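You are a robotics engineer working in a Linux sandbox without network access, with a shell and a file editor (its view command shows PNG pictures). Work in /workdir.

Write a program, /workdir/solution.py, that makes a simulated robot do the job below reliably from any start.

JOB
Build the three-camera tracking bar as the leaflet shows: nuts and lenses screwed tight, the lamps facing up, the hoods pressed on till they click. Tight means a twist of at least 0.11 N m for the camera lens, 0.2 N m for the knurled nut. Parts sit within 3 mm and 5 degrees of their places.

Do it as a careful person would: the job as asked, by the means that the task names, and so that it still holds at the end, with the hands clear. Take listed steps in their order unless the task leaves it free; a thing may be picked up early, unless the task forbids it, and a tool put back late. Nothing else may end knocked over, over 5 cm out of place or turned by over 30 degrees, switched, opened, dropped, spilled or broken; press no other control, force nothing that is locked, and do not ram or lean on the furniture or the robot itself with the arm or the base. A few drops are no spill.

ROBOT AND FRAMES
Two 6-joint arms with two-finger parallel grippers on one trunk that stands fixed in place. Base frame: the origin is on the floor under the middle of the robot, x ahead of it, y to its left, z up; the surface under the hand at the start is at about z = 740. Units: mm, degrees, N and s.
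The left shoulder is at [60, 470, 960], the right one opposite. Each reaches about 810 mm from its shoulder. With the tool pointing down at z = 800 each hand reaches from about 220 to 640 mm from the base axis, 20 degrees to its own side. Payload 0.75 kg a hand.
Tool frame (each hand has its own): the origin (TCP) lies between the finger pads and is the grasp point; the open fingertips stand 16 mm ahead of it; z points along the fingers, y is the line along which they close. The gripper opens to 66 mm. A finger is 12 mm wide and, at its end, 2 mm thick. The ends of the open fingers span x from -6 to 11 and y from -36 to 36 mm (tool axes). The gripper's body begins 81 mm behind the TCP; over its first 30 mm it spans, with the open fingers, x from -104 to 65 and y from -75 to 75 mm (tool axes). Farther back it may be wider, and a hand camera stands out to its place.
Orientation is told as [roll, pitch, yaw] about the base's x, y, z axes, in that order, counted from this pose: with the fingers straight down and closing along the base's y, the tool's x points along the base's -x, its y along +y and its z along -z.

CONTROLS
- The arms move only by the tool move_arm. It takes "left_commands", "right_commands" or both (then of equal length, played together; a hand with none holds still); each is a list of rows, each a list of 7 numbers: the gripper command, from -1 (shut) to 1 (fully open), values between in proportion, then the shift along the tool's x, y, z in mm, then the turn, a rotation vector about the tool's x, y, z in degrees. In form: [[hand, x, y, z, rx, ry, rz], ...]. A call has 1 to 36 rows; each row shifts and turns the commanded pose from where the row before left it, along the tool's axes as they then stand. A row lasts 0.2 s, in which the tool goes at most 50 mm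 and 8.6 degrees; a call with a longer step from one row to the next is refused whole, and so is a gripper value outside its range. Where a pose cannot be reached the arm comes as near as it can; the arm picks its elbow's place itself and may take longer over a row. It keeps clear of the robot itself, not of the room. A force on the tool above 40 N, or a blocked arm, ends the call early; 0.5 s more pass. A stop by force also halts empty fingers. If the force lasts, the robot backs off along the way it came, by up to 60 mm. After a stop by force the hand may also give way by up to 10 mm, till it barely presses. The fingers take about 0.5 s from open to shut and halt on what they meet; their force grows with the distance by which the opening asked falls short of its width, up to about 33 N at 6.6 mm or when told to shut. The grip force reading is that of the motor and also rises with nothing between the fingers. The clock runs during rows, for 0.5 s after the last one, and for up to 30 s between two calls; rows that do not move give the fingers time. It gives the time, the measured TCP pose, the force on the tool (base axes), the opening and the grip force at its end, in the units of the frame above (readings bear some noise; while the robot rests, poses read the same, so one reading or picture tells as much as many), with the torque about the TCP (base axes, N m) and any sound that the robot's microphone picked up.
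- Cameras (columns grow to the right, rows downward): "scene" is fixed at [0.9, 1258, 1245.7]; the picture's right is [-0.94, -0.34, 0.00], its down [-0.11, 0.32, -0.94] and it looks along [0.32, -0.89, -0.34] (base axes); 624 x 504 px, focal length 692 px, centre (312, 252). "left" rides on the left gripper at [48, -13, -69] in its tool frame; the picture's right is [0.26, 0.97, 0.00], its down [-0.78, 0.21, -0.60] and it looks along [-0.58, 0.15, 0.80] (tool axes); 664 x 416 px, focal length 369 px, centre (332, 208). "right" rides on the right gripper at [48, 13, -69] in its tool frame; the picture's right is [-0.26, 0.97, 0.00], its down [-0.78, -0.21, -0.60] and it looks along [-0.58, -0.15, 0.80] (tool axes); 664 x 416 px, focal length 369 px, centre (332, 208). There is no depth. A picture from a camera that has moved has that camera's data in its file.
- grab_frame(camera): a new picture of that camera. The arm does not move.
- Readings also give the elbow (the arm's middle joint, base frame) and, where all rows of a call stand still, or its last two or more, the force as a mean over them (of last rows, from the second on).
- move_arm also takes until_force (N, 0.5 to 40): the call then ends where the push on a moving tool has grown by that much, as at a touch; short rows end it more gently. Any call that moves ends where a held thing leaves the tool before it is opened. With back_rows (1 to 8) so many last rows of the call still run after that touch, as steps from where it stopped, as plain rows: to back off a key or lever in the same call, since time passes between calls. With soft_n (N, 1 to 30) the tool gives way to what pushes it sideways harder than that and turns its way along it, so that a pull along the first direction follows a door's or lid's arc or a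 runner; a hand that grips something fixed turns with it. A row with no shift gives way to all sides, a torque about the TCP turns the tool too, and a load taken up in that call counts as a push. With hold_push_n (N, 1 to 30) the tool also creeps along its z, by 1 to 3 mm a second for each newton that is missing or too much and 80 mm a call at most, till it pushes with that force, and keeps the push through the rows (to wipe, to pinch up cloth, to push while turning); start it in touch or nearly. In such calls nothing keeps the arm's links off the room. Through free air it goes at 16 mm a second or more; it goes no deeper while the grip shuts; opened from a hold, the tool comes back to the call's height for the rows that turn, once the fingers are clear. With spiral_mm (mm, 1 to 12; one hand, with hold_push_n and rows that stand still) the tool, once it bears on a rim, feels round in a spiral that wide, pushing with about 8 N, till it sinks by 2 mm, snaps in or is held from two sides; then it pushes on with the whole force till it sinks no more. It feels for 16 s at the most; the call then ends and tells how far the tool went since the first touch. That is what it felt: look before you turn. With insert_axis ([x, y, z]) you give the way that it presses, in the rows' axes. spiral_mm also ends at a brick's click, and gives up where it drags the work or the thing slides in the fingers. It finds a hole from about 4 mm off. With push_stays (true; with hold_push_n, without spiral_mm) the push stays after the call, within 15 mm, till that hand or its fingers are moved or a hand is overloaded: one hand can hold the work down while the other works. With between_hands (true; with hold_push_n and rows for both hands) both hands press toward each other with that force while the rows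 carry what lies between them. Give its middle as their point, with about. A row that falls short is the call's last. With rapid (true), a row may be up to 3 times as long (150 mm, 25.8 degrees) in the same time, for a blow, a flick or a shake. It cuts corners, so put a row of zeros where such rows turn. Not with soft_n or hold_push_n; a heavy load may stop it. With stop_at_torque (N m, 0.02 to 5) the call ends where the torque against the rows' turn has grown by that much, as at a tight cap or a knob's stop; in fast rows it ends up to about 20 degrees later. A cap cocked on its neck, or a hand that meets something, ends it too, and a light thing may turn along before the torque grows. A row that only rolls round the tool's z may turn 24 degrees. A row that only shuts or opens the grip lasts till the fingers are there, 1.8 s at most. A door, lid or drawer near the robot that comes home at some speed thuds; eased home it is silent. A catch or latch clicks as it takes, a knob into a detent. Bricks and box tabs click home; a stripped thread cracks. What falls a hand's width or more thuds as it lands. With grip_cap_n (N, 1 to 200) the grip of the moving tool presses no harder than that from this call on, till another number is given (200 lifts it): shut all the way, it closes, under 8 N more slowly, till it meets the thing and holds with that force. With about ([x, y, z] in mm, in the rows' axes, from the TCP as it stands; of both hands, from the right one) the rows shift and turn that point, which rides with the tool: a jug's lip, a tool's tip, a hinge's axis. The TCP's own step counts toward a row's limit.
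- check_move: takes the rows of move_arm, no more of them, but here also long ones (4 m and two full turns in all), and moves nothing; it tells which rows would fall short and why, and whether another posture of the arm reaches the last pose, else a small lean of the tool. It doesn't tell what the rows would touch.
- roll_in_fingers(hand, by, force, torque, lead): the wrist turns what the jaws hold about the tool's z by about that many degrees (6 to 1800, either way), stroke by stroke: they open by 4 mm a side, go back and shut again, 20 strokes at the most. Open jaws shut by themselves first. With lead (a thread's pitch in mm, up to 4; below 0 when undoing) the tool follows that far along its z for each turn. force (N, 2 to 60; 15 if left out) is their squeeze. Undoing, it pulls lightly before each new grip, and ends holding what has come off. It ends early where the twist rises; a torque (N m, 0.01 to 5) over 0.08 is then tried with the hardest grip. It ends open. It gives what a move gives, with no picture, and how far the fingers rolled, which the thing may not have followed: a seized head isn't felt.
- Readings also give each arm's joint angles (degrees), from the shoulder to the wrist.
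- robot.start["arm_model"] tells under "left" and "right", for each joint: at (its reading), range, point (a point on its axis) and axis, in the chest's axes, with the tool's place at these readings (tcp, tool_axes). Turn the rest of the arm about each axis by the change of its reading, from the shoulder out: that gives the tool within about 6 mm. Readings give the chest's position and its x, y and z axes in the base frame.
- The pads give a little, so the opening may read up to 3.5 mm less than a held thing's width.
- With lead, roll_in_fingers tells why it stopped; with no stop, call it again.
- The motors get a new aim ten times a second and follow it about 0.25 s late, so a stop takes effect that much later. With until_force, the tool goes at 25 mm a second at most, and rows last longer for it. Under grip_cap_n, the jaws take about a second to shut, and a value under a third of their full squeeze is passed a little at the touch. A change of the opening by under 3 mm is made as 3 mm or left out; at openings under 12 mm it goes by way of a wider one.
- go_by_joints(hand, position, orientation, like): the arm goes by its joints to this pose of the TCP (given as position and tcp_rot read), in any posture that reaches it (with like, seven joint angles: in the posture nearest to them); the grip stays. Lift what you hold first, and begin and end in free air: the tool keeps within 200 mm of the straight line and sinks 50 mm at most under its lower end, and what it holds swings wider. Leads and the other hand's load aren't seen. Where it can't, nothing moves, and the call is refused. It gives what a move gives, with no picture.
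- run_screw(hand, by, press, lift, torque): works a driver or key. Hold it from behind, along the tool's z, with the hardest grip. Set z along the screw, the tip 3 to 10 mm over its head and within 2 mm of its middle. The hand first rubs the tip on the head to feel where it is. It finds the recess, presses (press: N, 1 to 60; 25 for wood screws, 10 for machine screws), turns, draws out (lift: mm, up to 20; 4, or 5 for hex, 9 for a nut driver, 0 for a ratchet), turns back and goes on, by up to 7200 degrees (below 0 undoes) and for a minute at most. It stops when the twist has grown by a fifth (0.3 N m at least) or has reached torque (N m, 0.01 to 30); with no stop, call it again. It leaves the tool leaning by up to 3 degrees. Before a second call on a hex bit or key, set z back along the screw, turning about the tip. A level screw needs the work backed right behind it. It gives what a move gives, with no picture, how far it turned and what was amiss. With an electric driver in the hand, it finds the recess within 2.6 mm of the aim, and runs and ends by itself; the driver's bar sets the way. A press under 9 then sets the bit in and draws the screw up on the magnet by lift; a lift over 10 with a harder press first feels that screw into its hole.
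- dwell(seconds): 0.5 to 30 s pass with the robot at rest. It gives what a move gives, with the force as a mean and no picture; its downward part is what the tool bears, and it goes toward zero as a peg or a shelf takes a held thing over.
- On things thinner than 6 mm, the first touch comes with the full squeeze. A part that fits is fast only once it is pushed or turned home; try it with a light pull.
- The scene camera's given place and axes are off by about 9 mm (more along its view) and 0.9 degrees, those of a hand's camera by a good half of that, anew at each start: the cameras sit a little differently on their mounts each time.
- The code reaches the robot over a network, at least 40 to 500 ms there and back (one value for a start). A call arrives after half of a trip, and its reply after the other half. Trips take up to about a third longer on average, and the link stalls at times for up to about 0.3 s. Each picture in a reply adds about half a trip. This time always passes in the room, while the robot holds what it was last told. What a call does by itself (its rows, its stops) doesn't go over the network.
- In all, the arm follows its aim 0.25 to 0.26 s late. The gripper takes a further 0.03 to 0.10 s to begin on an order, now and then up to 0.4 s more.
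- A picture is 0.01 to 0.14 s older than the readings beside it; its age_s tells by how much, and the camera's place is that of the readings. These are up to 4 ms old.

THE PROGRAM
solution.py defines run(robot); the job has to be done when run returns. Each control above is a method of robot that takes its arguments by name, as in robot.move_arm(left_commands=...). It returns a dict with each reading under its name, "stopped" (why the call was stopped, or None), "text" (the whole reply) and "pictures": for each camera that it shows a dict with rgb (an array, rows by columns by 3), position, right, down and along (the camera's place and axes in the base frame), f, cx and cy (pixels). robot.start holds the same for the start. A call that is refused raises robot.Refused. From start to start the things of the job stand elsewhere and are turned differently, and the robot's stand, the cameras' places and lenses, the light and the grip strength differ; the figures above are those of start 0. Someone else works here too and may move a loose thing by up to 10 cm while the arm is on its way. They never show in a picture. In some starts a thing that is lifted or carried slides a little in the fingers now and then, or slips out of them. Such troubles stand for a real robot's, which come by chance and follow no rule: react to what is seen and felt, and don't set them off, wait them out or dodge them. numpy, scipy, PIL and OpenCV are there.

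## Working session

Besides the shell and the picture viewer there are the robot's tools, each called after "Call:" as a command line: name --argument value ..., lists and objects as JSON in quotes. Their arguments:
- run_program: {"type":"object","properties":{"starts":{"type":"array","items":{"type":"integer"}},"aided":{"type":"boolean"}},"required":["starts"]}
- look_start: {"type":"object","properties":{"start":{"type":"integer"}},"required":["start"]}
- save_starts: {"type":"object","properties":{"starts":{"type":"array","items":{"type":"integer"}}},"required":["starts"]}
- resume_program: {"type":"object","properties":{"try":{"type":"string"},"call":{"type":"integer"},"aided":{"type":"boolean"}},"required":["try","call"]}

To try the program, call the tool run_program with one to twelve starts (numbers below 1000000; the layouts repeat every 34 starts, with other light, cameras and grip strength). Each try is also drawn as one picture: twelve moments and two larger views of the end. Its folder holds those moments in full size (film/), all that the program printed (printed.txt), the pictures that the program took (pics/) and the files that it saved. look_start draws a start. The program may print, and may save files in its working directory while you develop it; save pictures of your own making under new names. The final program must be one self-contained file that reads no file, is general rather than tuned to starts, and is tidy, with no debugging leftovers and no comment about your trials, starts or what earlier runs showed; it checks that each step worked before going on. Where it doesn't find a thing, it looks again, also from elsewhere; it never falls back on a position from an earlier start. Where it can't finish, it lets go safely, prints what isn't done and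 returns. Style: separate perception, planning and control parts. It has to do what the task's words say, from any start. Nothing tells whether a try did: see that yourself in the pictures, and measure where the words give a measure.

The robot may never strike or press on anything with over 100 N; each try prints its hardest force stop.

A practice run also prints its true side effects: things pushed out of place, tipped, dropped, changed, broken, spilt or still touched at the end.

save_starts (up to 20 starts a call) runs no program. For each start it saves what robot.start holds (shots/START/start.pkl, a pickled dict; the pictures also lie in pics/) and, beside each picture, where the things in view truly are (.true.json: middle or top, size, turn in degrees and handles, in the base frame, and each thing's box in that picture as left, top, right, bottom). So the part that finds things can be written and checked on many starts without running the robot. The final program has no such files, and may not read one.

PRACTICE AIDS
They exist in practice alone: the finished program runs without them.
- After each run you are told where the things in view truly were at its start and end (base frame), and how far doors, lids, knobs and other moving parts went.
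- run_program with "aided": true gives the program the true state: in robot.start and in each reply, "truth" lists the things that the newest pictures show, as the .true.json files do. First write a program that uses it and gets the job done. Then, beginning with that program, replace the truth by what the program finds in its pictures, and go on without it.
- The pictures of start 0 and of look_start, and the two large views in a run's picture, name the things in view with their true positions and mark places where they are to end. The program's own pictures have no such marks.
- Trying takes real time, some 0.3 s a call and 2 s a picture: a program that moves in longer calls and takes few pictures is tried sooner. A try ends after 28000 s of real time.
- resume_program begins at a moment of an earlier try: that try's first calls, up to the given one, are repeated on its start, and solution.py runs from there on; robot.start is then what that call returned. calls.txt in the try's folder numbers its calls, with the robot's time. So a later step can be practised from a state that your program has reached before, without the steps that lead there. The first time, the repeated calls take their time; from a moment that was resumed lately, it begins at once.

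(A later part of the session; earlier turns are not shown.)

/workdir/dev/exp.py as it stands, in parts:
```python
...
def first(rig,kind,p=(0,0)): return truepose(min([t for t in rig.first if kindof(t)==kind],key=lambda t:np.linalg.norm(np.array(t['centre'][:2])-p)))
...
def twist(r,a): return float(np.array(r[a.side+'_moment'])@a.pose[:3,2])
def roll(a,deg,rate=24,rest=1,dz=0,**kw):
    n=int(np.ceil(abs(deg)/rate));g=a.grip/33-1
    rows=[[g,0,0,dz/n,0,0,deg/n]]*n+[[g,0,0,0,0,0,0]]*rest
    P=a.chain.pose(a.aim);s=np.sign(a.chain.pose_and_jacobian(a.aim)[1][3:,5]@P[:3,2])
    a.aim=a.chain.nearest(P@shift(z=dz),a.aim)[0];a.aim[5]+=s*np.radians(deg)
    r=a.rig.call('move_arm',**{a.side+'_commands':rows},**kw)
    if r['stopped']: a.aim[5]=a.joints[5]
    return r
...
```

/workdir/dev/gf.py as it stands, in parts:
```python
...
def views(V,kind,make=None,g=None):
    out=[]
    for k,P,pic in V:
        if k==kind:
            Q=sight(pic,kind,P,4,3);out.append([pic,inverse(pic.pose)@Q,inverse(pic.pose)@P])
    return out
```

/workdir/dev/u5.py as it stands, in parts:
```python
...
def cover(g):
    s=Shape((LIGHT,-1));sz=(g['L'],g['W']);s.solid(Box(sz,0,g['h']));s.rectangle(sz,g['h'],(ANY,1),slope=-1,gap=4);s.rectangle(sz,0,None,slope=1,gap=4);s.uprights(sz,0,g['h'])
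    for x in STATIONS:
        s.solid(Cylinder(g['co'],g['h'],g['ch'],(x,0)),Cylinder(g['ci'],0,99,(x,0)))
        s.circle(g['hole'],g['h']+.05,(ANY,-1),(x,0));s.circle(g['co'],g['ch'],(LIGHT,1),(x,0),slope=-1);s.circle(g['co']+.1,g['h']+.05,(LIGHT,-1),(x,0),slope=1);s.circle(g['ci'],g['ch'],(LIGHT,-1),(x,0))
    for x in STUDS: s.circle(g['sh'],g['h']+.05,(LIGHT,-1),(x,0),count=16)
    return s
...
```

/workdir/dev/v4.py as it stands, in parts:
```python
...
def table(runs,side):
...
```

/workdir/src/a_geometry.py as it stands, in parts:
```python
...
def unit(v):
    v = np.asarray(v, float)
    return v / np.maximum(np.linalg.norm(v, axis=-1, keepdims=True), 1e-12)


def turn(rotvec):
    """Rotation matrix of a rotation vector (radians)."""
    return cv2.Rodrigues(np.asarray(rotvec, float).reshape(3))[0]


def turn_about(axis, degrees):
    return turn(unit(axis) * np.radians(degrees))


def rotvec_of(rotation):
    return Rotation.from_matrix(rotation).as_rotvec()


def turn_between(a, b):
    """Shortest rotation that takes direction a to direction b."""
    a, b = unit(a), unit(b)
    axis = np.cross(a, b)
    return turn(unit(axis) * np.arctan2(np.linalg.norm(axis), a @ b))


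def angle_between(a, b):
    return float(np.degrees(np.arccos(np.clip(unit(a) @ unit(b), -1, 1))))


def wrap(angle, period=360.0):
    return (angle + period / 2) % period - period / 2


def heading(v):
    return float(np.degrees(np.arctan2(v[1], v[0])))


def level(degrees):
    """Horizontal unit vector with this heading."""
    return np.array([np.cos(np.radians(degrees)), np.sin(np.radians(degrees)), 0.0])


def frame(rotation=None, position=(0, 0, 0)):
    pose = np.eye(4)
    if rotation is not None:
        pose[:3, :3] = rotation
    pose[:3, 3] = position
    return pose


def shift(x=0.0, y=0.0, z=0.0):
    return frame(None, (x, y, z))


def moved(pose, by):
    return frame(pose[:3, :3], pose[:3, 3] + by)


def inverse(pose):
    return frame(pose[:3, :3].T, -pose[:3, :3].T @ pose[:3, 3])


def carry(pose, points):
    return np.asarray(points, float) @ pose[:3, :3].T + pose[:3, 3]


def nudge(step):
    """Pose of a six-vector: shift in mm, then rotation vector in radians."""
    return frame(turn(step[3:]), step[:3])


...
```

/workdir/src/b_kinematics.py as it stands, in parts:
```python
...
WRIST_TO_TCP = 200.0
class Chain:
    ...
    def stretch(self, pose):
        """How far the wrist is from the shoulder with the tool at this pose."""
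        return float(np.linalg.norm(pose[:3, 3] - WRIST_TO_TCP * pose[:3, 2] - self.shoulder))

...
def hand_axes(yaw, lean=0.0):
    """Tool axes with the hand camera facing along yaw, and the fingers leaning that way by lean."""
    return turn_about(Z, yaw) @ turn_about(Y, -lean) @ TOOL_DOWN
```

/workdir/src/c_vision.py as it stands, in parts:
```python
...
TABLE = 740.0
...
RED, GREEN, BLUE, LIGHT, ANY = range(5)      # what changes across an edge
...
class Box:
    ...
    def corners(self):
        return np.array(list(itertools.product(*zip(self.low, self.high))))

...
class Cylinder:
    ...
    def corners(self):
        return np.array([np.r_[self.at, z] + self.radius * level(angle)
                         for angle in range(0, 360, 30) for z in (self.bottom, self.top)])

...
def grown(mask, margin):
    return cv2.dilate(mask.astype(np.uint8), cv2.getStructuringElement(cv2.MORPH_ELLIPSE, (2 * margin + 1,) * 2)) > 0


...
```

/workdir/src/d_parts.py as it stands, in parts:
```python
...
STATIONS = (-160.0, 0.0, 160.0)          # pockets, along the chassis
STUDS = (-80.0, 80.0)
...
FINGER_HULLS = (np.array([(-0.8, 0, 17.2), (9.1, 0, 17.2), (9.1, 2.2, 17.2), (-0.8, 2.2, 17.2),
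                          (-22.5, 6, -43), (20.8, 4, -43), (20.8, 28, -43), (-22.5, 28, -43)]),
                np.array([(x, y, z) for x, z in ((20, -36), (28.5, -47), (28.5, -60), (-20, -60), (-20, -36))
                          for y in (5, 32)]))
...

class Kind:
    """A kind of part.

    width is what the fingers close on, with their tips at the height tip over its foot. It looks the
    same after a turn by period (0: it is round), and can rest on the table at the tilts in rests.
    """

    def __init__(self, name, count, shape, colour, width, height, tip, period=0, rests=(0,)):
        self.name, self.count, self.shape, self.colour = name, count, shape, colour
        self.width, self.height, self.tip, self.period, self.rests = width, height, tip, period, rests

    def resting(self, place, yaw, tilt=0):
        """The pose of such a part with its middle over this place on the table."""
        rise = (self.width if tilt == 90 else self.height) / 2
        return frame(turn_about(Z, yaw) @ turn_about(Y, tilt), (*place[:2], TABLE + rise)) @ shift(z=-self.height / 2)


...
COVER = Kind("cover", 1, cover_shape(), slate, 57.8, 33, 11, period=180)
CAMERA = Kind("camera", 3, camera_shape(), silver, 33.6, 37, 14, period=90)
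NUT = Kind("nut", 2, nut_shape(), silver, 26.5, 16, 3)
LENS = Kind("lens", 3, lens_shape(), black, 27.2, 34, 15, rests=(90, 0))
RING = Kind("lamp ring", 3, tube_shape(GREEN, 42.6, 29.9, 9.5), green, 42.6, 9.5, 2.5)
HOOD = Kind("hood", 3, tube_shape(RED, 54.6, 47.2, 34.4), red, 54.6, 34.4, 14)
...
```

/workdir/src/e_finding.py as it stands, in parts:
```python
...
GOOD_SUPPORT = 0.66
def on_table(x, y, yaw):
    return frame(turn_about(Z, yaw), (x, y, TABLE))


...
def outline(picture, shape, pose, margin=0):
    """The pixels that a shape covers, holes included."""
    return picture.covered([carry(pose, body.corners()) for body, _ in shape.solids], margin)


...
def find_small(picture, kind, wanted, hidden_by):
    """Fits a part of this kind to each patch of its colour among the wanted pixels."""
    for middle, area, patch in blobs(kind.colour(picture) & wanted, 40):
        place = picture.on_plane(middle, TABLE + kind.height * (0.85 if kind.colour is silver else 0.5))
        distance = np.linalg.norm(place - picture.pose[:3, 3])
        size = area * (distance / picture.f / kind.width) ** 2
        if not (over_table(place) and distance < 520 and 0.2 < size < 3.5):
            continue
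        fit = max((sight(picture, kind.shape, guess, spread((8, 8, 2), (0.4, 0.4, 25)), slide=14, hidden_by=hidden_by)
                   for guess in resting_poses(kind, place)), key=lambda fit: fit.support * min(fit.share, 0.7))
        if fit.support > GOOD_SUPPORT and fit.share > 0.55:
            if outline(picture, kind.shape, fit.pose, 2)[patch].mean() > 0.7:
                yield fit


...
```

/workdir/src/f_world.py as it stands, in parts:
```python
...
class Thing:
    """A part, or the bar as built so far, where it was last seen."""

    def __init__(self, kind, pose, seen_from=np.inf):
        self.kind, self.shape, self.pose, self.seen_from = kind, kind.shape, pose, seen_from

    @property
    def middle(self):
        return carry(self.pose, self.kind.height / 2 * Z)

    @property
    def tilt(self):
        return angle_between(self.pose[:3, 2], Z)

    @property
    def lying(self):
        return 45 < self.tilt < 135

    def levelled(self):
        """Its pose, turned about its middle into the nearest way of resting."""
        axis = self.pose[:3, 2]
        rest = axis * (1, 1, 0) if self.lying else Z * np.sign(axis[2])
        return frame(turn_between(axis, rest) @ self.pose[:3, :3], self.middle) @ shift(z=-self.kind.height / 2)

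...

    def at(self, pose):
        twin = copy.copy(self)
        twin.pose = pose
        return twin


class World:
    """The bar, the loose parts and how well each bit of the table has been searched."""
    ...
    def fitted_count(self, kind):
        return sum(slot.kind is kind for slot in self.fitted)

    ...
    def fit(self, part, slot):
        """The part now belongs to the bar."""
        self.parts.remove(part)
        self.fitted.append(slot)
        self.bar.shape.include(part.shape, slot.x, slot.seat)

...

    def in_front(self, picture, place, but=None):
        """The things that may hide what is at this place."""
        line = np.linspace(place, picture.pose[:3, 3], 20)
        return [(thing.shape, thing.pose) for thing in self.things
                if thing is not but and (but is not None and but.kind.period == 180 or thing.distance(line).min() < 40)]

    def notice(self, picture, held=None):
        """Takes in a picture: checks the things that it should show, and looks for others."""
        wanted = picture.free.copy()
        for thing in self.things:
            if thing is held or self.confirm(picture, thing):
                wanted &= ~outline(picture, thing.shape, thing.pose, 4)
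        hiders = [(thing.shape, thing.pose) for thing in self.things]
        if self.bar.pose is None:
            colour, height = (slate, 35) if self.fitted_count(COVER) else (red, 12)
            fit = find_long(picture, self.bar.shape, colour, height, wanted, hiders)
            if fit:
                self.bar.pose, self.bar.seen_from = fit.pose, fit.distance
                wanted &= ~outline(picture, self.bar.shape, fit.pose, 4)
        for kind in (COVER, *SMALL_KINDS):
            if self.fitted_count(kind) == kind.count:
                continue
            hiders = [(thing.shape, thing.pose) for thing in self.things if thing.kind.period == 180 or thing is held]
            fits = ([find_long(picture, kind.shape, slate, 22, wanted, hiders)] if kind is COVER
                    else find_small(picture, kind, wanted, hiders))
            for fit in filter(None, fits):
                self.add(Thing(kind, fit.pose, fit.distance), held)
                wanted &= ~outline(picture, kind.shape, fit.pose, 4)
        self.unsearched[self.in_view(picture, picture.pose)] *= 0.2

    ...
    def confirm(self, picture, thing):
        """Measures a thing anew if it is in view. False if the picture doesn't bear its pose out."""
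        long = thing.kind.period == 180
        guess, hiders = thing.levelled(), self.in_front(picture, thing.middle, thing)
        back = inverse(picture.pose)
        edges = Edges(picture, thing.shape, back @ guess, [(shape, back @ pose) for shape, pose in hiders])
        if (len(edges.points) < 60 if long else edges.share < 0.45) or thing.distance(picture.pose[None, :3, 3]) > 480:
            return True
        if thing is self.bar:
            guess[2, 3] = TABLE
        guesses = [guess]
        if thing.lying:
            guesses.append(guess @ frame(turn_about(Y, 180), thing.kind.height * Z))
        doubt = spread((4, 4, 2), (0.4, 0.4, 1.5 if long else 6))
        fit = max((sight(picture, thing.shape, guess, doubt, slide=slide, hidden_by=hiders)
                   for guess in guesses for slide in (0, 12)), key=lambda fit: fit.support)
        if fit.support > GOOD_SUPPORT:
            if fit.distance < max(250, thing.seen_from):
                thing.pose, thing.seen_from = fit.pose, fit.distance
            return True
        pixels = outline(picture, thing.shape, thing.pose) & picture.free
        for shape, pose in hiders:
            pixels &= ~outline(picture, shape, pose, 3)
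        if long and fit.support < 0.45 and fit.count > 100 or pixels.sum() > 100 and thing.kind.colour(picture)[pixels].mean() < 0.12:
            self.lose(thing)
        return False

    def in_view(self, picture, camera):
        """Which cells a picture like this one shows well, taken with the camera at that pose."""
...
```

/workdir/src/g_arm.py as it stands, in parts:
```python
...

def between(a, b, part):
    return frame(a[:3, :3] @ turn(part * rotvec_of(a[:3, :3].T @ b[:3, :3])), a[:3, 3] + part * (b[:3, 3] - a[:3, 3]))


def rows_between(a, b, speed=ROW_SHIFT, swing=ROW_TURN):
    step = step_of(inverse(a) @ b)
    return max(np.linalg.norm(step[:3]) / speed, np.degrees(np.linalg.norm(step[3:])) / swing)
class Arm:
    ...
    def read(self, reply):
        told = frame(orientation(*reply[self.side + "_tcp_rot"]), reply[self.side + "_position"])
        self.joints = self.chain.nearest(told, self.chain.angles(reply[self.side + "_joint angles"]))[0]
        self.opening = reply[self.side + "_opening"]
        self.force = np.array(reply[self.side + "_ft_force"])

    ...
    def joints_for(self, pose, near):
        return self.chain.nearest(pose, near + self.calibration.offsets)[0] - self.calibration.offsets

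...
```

```bash
cd /workdir
python - <<'E'
p='src/e_finding.py';s=open(p).read()
s=s.replace('''        if fit.support > GOOD_SUPPORT and fit.share > 0.55:
            if outline(picture, kind.shape, fit.pose, 2)[patch].mean() > 0.7:
                yield fit
''','''        inside = outline(picture, kind.shape, fit.pose, 2)
        around = grown(inside, 10) & ~inside & wanted
        if (fit.support > GOOD_SUPPORT and fit.share > 0.6 and inside[patch].mean() > 0.7
                and bare(picture)[around].sum() > 0.6 * around.sum()):
            yield fit
''')
open(p,'w').write(s)
p='src/d_parts.py';s=open(p).read()
s=s.replace('''class Kind:''','''def bare(picture):
    return (cv2.GaussianBlur(picture.tints[BLUE], (0, 0), 1) < 0.014) & (np.abs(picture.tints).max(0) < 0.05)


class Kind:''')
s=s.replace('''        self.width, self.height, self.tip, self.period, self.rests = width, height, tip, period, rests
''','''        self.width, self.height, self.tip, self.period, self.rests = width, height, tip, period, rests
        self.long = period == 180
''')
open(p,'w').write(s)
p='src/f_world.py';s=open(p).read()
s=s.replace('''        self.kind, self.shape, self.pose, self.seen_from = kind, kind.shape, pose, seen_from
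''','''        self.kind, self.shape, self.pose, self.seen_from = kind, kind.shape, pose, seen_from
        self.original = self
''')
s=s.replace('''    def levelled(self):''','''    @property
    def radius(self):
        """Of the patch of table that it covers."""
        return np.hypot(self.kind.width, self.kind.height if self.lying else self.kind.width * (self.kind.period > 0)) / 2

    def levelled(self):''')
s=s.replace('''    def at(self, pose):
''','''    def at(self, pose):
        """The same thing, imagined at another pose."""
''')
s=s.replace('''    def in_front(self, picture, place, but=None):
        """The things that may hide what is at this place."""
        line = np.linspace(place, picture.pose[:3, 3], 20)
        return [(thing.shape, thing.pose) for thing in self.things
                if thing is not but and (but is not None and but.kind.period == 180 or thing.distance(line).min() < 40)]
''','''    def in_front(self, picture, thing):
        """The shapes and poses of the things that may hide this one."""
        line = np.linspace(thing.middle, picture.pose[:3, 3], 20)
        return [(other.shape, other.pose) for other in self.things
                if other is not thing and (thing.kind.long or other.distance(line).min() < 40)]
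''')
s=s.replace("self.in_front(picture, thing.middle, thing)","self.in_front(picture, thing)").replace("thing.kind.period == 180","thing.kind.long")
open(p,'w').write(s)
E
cat > src/g_plan.py <<'E'
from f_world import *
# ======================================================================================
# Planning: the leaflet's steps
# ======================================================================================


class Slot:
    """The place of one part on the bar.

    Heights are those of the part's foot over the chassis's: at entry it meets its counterpart, at
    landing it comes to rest under a light push, and at seat it is home. A threaded part takes so many
    turns from there and needs that twist.
    """

    def __init__(self, kind, x, entry, landing, seat=None, turns=0.0, twist=0.0, clicks=False):
        self.kind, self.x, self.entry, self.landing, self.seat = kind, x, entry, landing, seat or landing
        self.turns, self.twist, self.clicks = turns, twist, clicks

    def pose(self, bar, height=0.0):
        return bar.pose @ shift(self.x, 0, height)

    def tool(self, bar, held, rotation, height):
        """The tool's pose, turned about as given, that has the held part over the slot at this height."""
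        goal, period = self.pose(bar, height), self.kind.period
        part = goal[:3, :3].T @ rotation @ held[:3, :3]
        part = turn_between(part[:, 2], Z) @ part
        if period:
            part = turn_about(Z, round(heading(part[:, 0]) / period) * period)
        return goal @ frame(part) @ inverse(held)

    def height_of(self, bar, part):
        return (inverse(self.pose(bar)) @ part.pose)[2, 3]

    def holds(self, bar, part):
        """Whether the part has gone in as far as a push takes it."""
        pose, period = inverse(self.pose(bar)) @ part.pose, self.kind.period
        askew = max(angle_between(pose[:3, 2], Z), abs(wrap(heading(pose[:3, 0]), period)) if period else 0)
        return (part.kind is self.kind and np.linalg.norm(pose[:2, 3]) < 2.6 and askew < (1 if part.kind.long else 5)
                and pose[2, 3] < self.landing + 2.6)


def leaflet():
    """The slots of each step, in the order of building."""
    return [[Slot(CAMERA, x, 19.7, 11) for x in STATIONS],
            [Slot(COVER, 0, 30, 11)],
            [Slot(NUT, x, 60, 51, 44, turns=6.5, twist=0.2) for x in STUDS],
            [Slot(LENS, x, 48, 44, 41, turns=3.2, twist=0.11) for x in STATIONS],
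            [Slot(RING, x, 75, 45, 44) for x in STATIONS],
            [Slot(HOOD, x, 54, 46, 44, clicks=True) for x in STATIONS]]


# ======================================================================================
# Planning: grasps, places, routes and views
# ======================================================================================

FULL_OPENING = 66.0
MAX_STRETCH = 585.0                  # of the arm, from shoulder to wrist
BACK, BACK_SLOPE = 690.0, 0.4        # the leaflet and its carton stand behind this, leaning back
WORK_PLACE = (385.0, 0.0)            # of the bar: here one arm or the other stands upright over every slot
LEANS = (0, 10, 20, 30, 40, 50)
RIGHTING_LEANS = ((-30, 45), (-40, 45), (-20, 45), (45, -30), (45, -40), (45, -20))

# What the long things are dragged by: measures for the fingers, and the pose at the +x end.
POCKET = Kind("pocket", 0, None, None, 41.7, 19.7, 12.5, period=180), frame(turn_about(Z, 90), (160, 0, 0))
WEB = Kind("web", 0, None, None, 30.5, 42, 24, period=180), frame(turn_about(Z, 90), (190, 0, 0))
COVER_END = Kind("cover end", 0, None, None, 57.8, 44, 24, period=180), shift(x=190)


def finger_spheres(opening):
    """Spheres (x, y, z, radius) in the tool frame that stand for the fingers."""
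    tips, roots = FINGER_HULLS[0].reshape(2, 4, 3)
    rings = [tips + part * (roots - tips) for part in (0, 0.1, 0.2, 0.35, 0.5, 0.7, 1)]
    points = np.vstack(rings + [(ring + np.roll(ring, 1, 0))[1::2] / 2 for ring in rings] + [FINGER_HULLS[1]])
    points = np.vstack([(points + opening / 2 * Y) * (1, side, 1) for side in (-1, 1)])
    return np.c_[points, np.zeros(len(points))]


def hand_spheres(arm, opening):
    body = itertools.product(np.linspace(-96, 57, 9), np.linspace(-67, 67, 8), (-89, -125), (12,))
    camera = np.r_[carry(arm.calibration.mount, -8 * Z), 20]
    return np.vstack([finger_spheres(opening), list(body), camera, (0, 0, -170, 60), (0, 0, -230, 60)])


def part_spheres(part, held):
    points = part.shape.points[::2]
    return np.c_[carry(held, points), np.zeros(len(points))]


def view_pose(arm, target, distance, yaw, lean):
    """The tool's pose from which the hand camera sees the target between the fingers."""
    rotation = hand_axes(yaw, lean)
    way = rotation @ unit((-0.33, 0.08 * arm.sign, 0.94))
    return frame(rotation, target - distance * way - rotation @ arm.calibration.mount[:3, 3])


def rest_pose(arm):
    return frame(hand_axes(0), (330, 450 * arm.sign, 930))


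def bearing(arm, place):
    return heading(place - arm.chain.shoulder)


def span(arm, places):
    return np.linalg.norm(places[..., :2] - arm.chain.shoulder[:2], axis=-1)


def strain(arm, tool):
    """A cost for poses near the end of the arm's reach, or with the wrist turned far round."""
    away = abs(wrap(heading(tool[:3, 1]) - 90 - bearing(arm, tool[:3, 3])))
    return 0.5 * max(0.0, arm.chain.stretch(tool) - 555) + 0.05 * away


class Grasp:
    """A way to take a thing by a handle (a small part is its own). held is the thing's pose in the tool frame.

    With twist, the fingers meet it askew by that angle and turn it as they close.
    """

    def __init__(self, arm, thing, handle, yaw, lean, twist=0.0):
        self.arm, self.thing, self.lean, self.twist, self.width = arm, thing, lean, twist, handle.kind.width
        self.opening = FULL_OPENING if twist else min(FULL_OPENING, self.width + 15)
        rotation, kind = hand_axes(yaw + twist, lean), handle.kind
        height = kind.width if handle.lying else kind.height
        tip = max(3.5, height / 2 - 10) if handle.lying else kind.tip
        position = handle.middle - rotation @ (3.5, 0, 17.2 - min(9, (height - tip) / 2))
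        position[2] = handle.middle[2] - height / 2 + tip - (FINGER_HULLS[0][:2] @ rotation.T)[:, 2].min()
        self.relation = inverse(frame(rotation, position)) @ thing.levelled()
        self.held = self.held_from(self.tool())
        self.cost = 0.6 * abs(lean) + 2 * abs(twist) + strain(arm, self.tool())

    def tool(self):
        return self.thing.levelled() @ inverse(self.relation)

    def held_from(self, tool):
        """The thing's pose in the tool frame once the fingers have closed on it at this pose."""
        pose, middle = self.thing.levelled(), self.thing.middle
        turned = frame(turn_about(Z, self.twist), middle) @ moved(pose, -middle)
        return shift(y=(inverse(self.tool()) @ tool)[1, 3]) @ inverse(tool) @ turned


def resting_tool(part, held, rotation, spot):
    """The tool's pose, turned as given, at which the held part touches the table over the spot."""
    pose = frame(rotation) @ held
    lowest = min(carry(pose, body.corners())[:, 2].min() for body, _ in part.shape.solids)
    middle = part.at(pose).middle
    return frame(rotation, (spot[0] - middle[0], spot[1] - middle[1], TABLE - min(lowest, pose[2, 3])))


class Planner:
    """Chooses how to take things, where to put them, and the ways between. It moves nothing."""

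    def __init__(self, world, arms):
        self.world, self.arms = world, arms
        self.views = []

    # Room and reach

    def room(self, tool, spheres, but=None, back=BACK):
        """The least gap between the spheres and everything around. Finger tips may come near the table."""
        points, radii = carry(tool, spheres[:, :3]), spheres[:, 3]
        heights, back = points[:, 2] - TABLE, max(back, tool[0, 3] + 35)
        gaps = [heights + 8 * (radii == 0), (back + BACK_SLOPE * heights - points[:, 0]) * 0.93]
        gaps += [thing.distance(points) for thing in self.world.things
                 if (but is None or thing is not but.original) and thing.distance(tool[None, :3, 3])[0] < 260]
        return (np.min(gaps, axis=0) - radii).min()

    def possible(self, arm, tool, spheres, but=None, margin=4.0):
        return (arm.chain.stretch(tool) <= MAX_STRETCH and self.room(tool, spheres, but) >= margin
                and arm.posture(tool) is not None)

    def lifted(self, arm, tool, spheres, height):
        """The pose above this one that has all spheres that high, drawn in if the arm is too short for it."""
        lowest = (carry(tool, spheres[:, :3])[:, 2] - spheres[:, 3]).min()
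        tool = moved(tool, max(0.0, TABLE + height - lowest) * Z)
        return moved(tool, -max(0.0, arm.chain.stretch(tool) - MAX_STRETCH - 10) * level(bearing(arm, tool[:3, 3])))

    def route(self, arm, goal, joints, spheres, but=None):
        """The lowest free way to a goal, as postures: over the start, perhaps a detour, and over the goal."""
        options, back = [], max(arm.pose[0, 3], goal[0, 3]) + 35
        for detour in ([], [arm.posture(rest_pose(arm))]):
            for height in (22, 45, 70, 95, 125):
                postures = [arm.joints_for(self.lifted(arm, arm.pose, spheres, height), arm.joints), *detour,
                            arm.joints_for(self.lifted(arm, goal, spheres, height), joints)]
                room = np.inf
                for a, b in zip(postures, postures[1:]):
                    weighted = np.abs(b - a) @ (600, 600, 400, 250, 250, 130)
                    for posture in np.linspace(a, b, 2 + int(weighted / 25)):
                        tool = arm.calibration.tool(posture)
                        lowest = carry(tool, spheres[:, :3])[:, 2].min() - TABLE
                        room = min(room, lowest, self.room(tool, spheres, but, max(BACK, back)))
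                if room > 12:
                    return postures
                options.append((room, postures))
        return max(options, key=lambda option: option[0])[1]

    # Grasps

    def grasps(self, part, leans=LEANS, twists=(0,), arms=None, facing=None):
        """The best free grasp for each arm and lean, cheapest first."""
        if part.lying:
            yaws = heading(part.pose[:3, 2]) + np.array([0, 180])
        else:
            yaws = heading(part.pose[:3, 0]) + np.arange(0, 360, part.kind.period or 15)
            twists = twists if part.kind.period == 90 else (0,)
        found = []
        for arm, lean in itertools.product(arms or self.arms, leans):
            if span(arm, part.middle) < MAX_STRETCH + 10 + WRIST_TO_TCP * np.sin(np.radians(abs(lean))):
                found += self.first_free([Grasp(arm, part, part, yaw, lean, twist) for twist in twists
                                          for yaw in (yaws if facing is None else [facing(lean)])])
        return sorted(found, key=lambda grasp: grasp.cost)

    def first_free(self, grasps):
        for margin in (9.0, 4.0):
            for grasp in sorted(grasps, key=lambda grasp: grasp.cost):
                if self.possible(grasp.arm, grasp.tool(), hand_spheres(grasp.arm, grasp.opening), grasp.thing, margin):
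                    grasp.cost += 3 * (9 - margin)
                    return [grasp]
        return []

    # Moves of one part; each is a grasp and the tool's pose at the end

    def fitting(self, part, slot):
        """Takes an upright part straight to its slot."""
        bar = self.world.bar
        if part.tilt > 45:
            return None
        for grasp in self.grasps(part, (20, 30) if part.kind.long else LEANS[:3]):
            arm, spheres = grasp.arm, hand_spheres(grasp.arm, grasp.opening)
            tools = [slot.tool(bar, grasp.held, hand_axes(yaw, grasp.lean), slot.landing)
                     for yaw in range(-180, 180, min(part.kind.period, 90) or 15)]
            for tool in sorted(tools, key=lambda tool: strain(arm, tool) + 0.1 * abs(wrap(heading(tool[:3, 1]) - 90))):
                if (self.possible(arm, tool, spheres[spheres[:, 2] < 8], part, 3.0)
                        and arm.chain.stretch(moved(tool, (slot.entry - slot.landing + 20) * Z)) < MAX_STRETCH + 10):
                    return grasp, tool
        return None

    def righting(self, part, server, **wishes):
        """Stands a lying part up, by leaning the hand one way to take it and the other way to set it down."""
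        if not part.lying:
            return None
        top, ways = heading(part.pose[:3, 2]), []
        for before, after in RIGHTING_LEANS:
            for grasp in self.grasps(part, (before,), facing=lambda lean: top + 180 * (lean > 0)):
                grasp.cost += 2.0 * abs(75 - abs(after - before)) - 0.6 * abs(before) + 20 * (before > 0)
                ways.append((grasp, after))
        return self.best_move(part, ways, server, **wishes)

    def shifting(self, part, server, **wishes):
        """Sets a part down elsewhere, resting as it does now."""
        grasps = self.grasps(part) or self.grasps(part, twists=(-40, -28, -15, 15, 28, 40))
        return self.best_move(part, [(grasp, grasp.lean) for grasp in grasps], server, **wishes)

    def best_move(self, part, ways, server, then=None, keep_off=(), aside=False):
        """The cheapest of the ways (a grasp and the lean at the end) to a free spot that suits the arm server.

        then tells whether the part would lie well there; aside prefers spots away from the middle.
        """
        spots = np.array([(x, y, TABLE + 8) for x in np.arange(self.world.nearest_x, 620, 15)
                          for y in range(-460, 461, 20)])
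        others = [thing for thing in self.world.things if thing is not part.original] + list(keep_off)
        gaps = np.min([thing.distance(spots) for thing in others], axis=0) - part.radius
        reach = span(server, spots)
        costs = (1.2 * np.maximum(0, 45 - gaps) + 0.6 * np.maximum(0, reach - 550) + 0.3 * np.maximum(0, 330 - reach)
                 + 0.04 * np.linalg.norm(spots - part.middle, axis=1)
                 + 0.3 * aside * np.maximum(0, 320 - np.abs(spots[:, 1])))
        options = []
        for grasp, lean in ways:
            near = span(grasp.arm, spots) < MAX_STRETCH - 5 + WRIST_TO_TCP * np.sin(np.radians(abs(lean)))
            cost = costs + grasp.cost + 0.4 * np.maximum(0, span(grasp.arm, spots) - 3.3 * abs(lean) - 555)
            options += [(cost[i], grasp, lean, spots[i]) for i in np.flatnonzero(near & (gaps > 12))]
        fallback = None
        for _, grasp, lean, spot in sorted(options, key=lambda option: option[0])[:120]:
            for tool in itertools.islice(self.set_downs(grasp, lean, spot), 6 if part.lying else 2):
                result = part.at(part.at(tool @ grasp.held).levelled())
                if then is None or then(result):
                    return grasp, tool
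                if fallback is None and (result.lying != part.lying or np.linalg.norm(spot - part.middle) > 60):
                    fallback = grasp, tool
        return fallback

    def set_downs(self, grasp, lean, spot):
        arm, spheres = grasp.arm, hand_spheres(grasp.arm, grasp.opening)
        tools = [resting_tool(grasp.thing, grasp.held, hand_axes(yaw, lean), spot) for yaw in range(0, 360, 20)]
        for tool in sorted(tools, key=lambda tool: strain(arm, tool)):
            if self.possible(arm, tool, spheres, grasp.thing, 8.0):
                yield tool

    # Dragging the long things

    def sweep(self, thing, goal):
        """The thing at poses along its straight way to the goal."""
        count = 2 + int(np.linalg.norm(goal[:3, 3] - thing.pose[:3, 3]) / 25)
        return [thing.at(between(thing.pose, goal, part)) for part in np.linspace(0, 1, count)]

    def in_the_way(self, thing, goal):
        sweep, found = self.sweep(thing, goal), []
        for part in self.world.parts:
            gaps = [twin.distance(np.r_[part.middle[:2], TABLE + 8][None])[0] - part.radius for twin in sweep]
            if not part.kind.long and min(gaps) < min(14, gaps[0] - 1):
                found.append(part)
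        return found

    def bar_goal(self):
        """Where the bar has to go, or None if it is there."""
        pose = self.world.bar.pose
        goal = on_table(*WORK_PLACE, 90 * np.sign(pose[1, 0]))
        ends = [carry(place, [(-160, 0, 0), (160, 0, 0)])[:, :2] for place in (pose, goal)]
        return goal if np.abs(ends[0] - ends[1]).max() > 20 or pose[0, 3] > WORK_PLACE[0] + 12 else None

    def cover_goal(self, cover, slot):
        """The nearest place from which the cover can be fitted."""
        goals = [on_table(x, y, 90 * np.sign(cover.pose[1, 0])) for x in range(480, 561, 20) for y in range(-160, 161, 20)]
        goals = [goal for goal in goals if min(span(arm, goal[:3, 3]) for arm in self.arms) < MAX_STRETCH + 50]
        goals.sort(key=lambda goal: np.linalg.norm(goal[:3, 3] - cover.pose[:3, 3])
                   + 150 * len(self.in_the_way(cover, goal)))
        return next((goal for goal in goals if self.fitting(cover.at(goal), slot)), goals[0])

    def dragging(self, thing, goal):
        """A grasp at one end of a long thing, and the tool's pose with it at the goal or part of the way."""
        kind, offset = WEB if thing.kind is COVER else COVER_END if self.world.fitted_count(COVER) else POCKET
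        handles = [Thing(kind, thing.levelled() @ frame(turn_about(Z, end)) @ offset) for end in (0, 180)]
        grasps = [Grasp(arm, thing, handle, heading(handle.pose[:3, 0]) + facing, lean)
                  for handle in handles for arm in self.arms for facing in (0, 180) for lean in LEANS]
        for share in (1.0, 0.5):
            end = between(thing.pose, moved(goal, (thing.pose[2, 3] - TABLE) * Z), share)
            for grasp in sorted(grasps, key=lambda grasp: grasp.cost):
                tools = [twin.pose @ inverse(grasp.relation) for twin in self.sweep(thing, end)]
                spheres = hand_spheres(grasp.arm, grasp.opening)
                if all(self.possible(grasp.arm, tool, spheres, thing) for tool in tools):
                    return grasp, end
        return None

    # Views

    def calibration_view(self, arm, middle, number):
        """One of a few unlike views of the chassis, leaning out as far as it takes to reach it."""
        aside, distance, yaw, lean = ((60, 380, -10, 5), (90, 230, -45, 0), (130, 200, 15, 0), (110, 300, -20, -15),
                                      (40, 400, -50, 30))[number]
        for extra in range(0, 45, 3):
            tool = view_pose(arm, middle + arm.sign * (aside + extra) * Y, distance, arm.sign * yaw, lean + extra)
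            if self.possible(arm, tool, hand_spheres(arm, FULL_OPENING), margin=20):
                return tool
        return None

    def list_views(self, arm, picture):
        """Lists where this arm can look from and which cells it then sees, given one of its pictures."""
        for x, y, away, lean in itertools.product((320, 430, 540, 660), (-30, 120, 270, 410, 540), (-30, 30), (-15, 5, 25)):
            target = np.array([x, arm.sign * y, TABLE + 10])
            tool = view_pose(arm, target, 300, bearing(arm, target) + away, lean)
            if tool[0, 3] < 560 and arm.chain.stretch(tool) < MAX_STRETCH and arm.posture(tool) is not None:
                self.views.append((arm, tool, self.world.in_view(picture, tool @ arm.calibration.mount)))

    def best_view(self, weights):
        """The arm and pose that show most of the cells that weigh most. A view just taken counts less."""
        def worth(view):
            arm, tool, cells = view
            way = np.linalg.norm(tool[:3, 3] - arm.pose[:3, 3])
            return weights[cells].sum() * (0.3 if way < 30 else 1 / (1 + way / 2000))
        return max(self.views, key=worth)[:2]
E
python - <<'E'
p='/workdir/src/a_geometry.py';s=open(p).read()
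s=s.replace('''def nudge(''','''def between(a, b, part):
    """The pose that far on the straight way from a to b."""
    return frame(a[:3, :3] @ turn(part * rotvec_of(a[:3, :3].T @ b[:3, :3])), a[:3, 3] + part * (b[:3, 3] - a[:3, 3]))


def nudge(''')
open(p,'w').write(s)
E
git -C /workdir status >/dev/null 2>&1 || (cd /workdir; git init -q . ; printf 'runs\nshots\npics\nview\nstart0\n__pycache__\n*.pkl\n' > .gitignore; git add -A; git -c user.name=a -c user.email=a@b commit -qm wip; echo committed)
```

```text
committedbash: git: command not found
bash: git: command not found
bash: git: command not found
```

```bash
cd /workdir; ls -la src dev tools; wc -l src/*.py
```

```text
dev:
total 484
drwxr-xr-x  3 agent agent   4096 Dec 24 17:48 .
drwxr-xr-x 10 agent agent   4096 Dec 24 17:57 ..
-rw-r--r--  1 agent agent   1187 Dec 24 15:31 G.pkl
drwxr-xr-x  2 agent agent   4096 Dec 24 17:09 __pycache__
-rw-r--r--  1 agent agent    625 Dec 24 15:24 an1.py
-rw-r--r--  1 agent agent   2747 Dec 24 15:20 base.py
-rw-r--r--  1 agent agent   1966 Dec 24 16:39 dv.py
-rw-r--r--  1 agent agent   8491 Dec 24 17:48 exp.py
-rw-r--r--  1 agent agent   4685 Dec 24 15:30 geo.py
-rw-r--r--  1 agent agent   2876 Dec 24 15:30 geofit.py
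-rw-r--r--  1 agent agent   2069 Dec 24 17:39 gf.py
-rw-r--r--  1 agent agent 302292 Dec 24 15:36 kin.pkl
-rw-r--r--  1 agent agent    735 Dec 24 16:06 plot.py
-rw-r--r--  1 agent agent   1195 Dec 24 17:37 sv.py
-rw-r--r--  1 agent agent    594 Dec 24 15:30 t1.py
-rw-r--r--  1 agent agent    777 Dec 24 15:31 t2.py
-rw-r--r--  1 agent agent   1184 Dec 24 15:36 t3.py
-rw-r--r--  1 agent agent   1771 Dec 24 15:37 t4.py
-rw-r--r--  1 agent agent    748 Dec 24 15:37 t5.py
-rw-r--r--  1 agent agent   3387 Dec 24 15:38 t6.py
-rw-r--r--  1 agent agent    389 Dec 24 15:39 t7.py
-rw-r--r--  1 agent agent    741 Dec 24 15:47 t8.py
-rw-r--r--  1 agent agent    611 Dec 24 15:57 u1.py
-rw-r--r--  1 agent agent   1561 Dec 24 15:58 u2.py
-rw-r--r--  1 agent agent    646 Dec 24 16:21 u3.py
-rw-r--r--  1 agent agent   1710 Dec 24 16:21 u4.py
-rw-r--r--  1 agent agent   3839 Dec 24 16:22 u5.py
-rw-r--r--  1 agent agent    814 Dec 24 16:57 v1.py
-rw-r--r--  1 agent agent   1502 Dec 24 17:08 v2.py
-rw-r--r--  1 agent agent    874 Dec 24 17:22 v3.py
-rw-r--r--  1 agent agent   1761 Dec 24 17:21 v4.py
-rw-r--r--  1 agent agent    246 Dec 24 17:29 w1.py
-rw-r--r--  1 agent agent    217 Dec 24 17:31 x1.py
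-rw-r--r--  1 agent agent    933 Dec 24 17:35 x2.py
-rw-r--r--  1 agent agent    959 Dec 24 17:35 x3.py
-rw-r--r--  1 agent agent   1047 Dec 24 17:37 x4.py
-rw-r--r--  1 agent agent   1702 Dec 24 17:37 x5.py
-rw-r--r--  1 agent agent    216 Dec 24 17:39 x6.py
-rw-r--r--  1 agent agent   2019 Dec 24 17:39 x7.py
-rw-r--r--  1 agent agent   1317 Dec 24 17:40 x8.py
-rw-r--r--  1 agent agent    914 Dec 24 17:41 x9.py
-rw-r--r--  1 agent agent   1057 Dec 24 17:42 y1.py
-rw-r--r--  1 agent agent    297 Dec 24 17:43 y2.py
-rw-r--r--  1 agent agent   1321 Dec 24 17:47 y3.py
-rw-r--r--  1 agent agent   1434 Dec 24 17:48 y4.py

src:
total 92
drwxr-xr-x  3 agent agent  4096 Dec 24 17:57 .
drwxr-xr-x 10 agent agent  4096 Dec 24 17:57 ..
drwxr-xr-x  2 agent agent  4096 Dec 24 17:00 __pycache__
-rw-r--r--  1 agent agent  2959 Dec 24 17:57 a_geometry.py
-rw-r--r--  1 agent agent  3820 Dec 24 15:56 b_kinematics.py
-rw-r--r--  1 agent agent 17794 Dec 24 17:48 c_vision.py
-rw-r--r--  1 agent agent  6413 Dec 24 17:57 d_parts.py
-rw-r--r--  1 agent agent  7841 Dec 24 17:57 e_finding.py
-rw-r--r--  1 agent agent  7361 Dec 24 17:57 f_world.py
-rw-r--r--  1 agent agent  7916 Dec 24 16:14 g_arm.py
-rw-r--r--  1 agent agent 19623 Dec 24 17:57 g_plan.py

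tools:
total 20
drwxr-xr-x  3 agent agent 4096 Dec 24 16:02 .
drwxr-xr-x 10 agent agent 4096 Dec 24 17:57 ..
drwxr-xr-x  2 agent agent 4096 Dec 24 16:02 __pycache__
-rw-r--r--  1 agent agent 1879 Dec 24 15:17 layouts.py
-rw-r--r--  1 agent agent  796 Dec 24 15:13 montage.py
  111 src/a_geometry.py
   78 src/b_kinematics.py
  336 src/c_vision.py
  162 src/d_parts.py
  150 src/e_finding.py
  162 src/f_world.py
  172 src/g_arm.py
  360 src/g_plan.py
 1531 total
```

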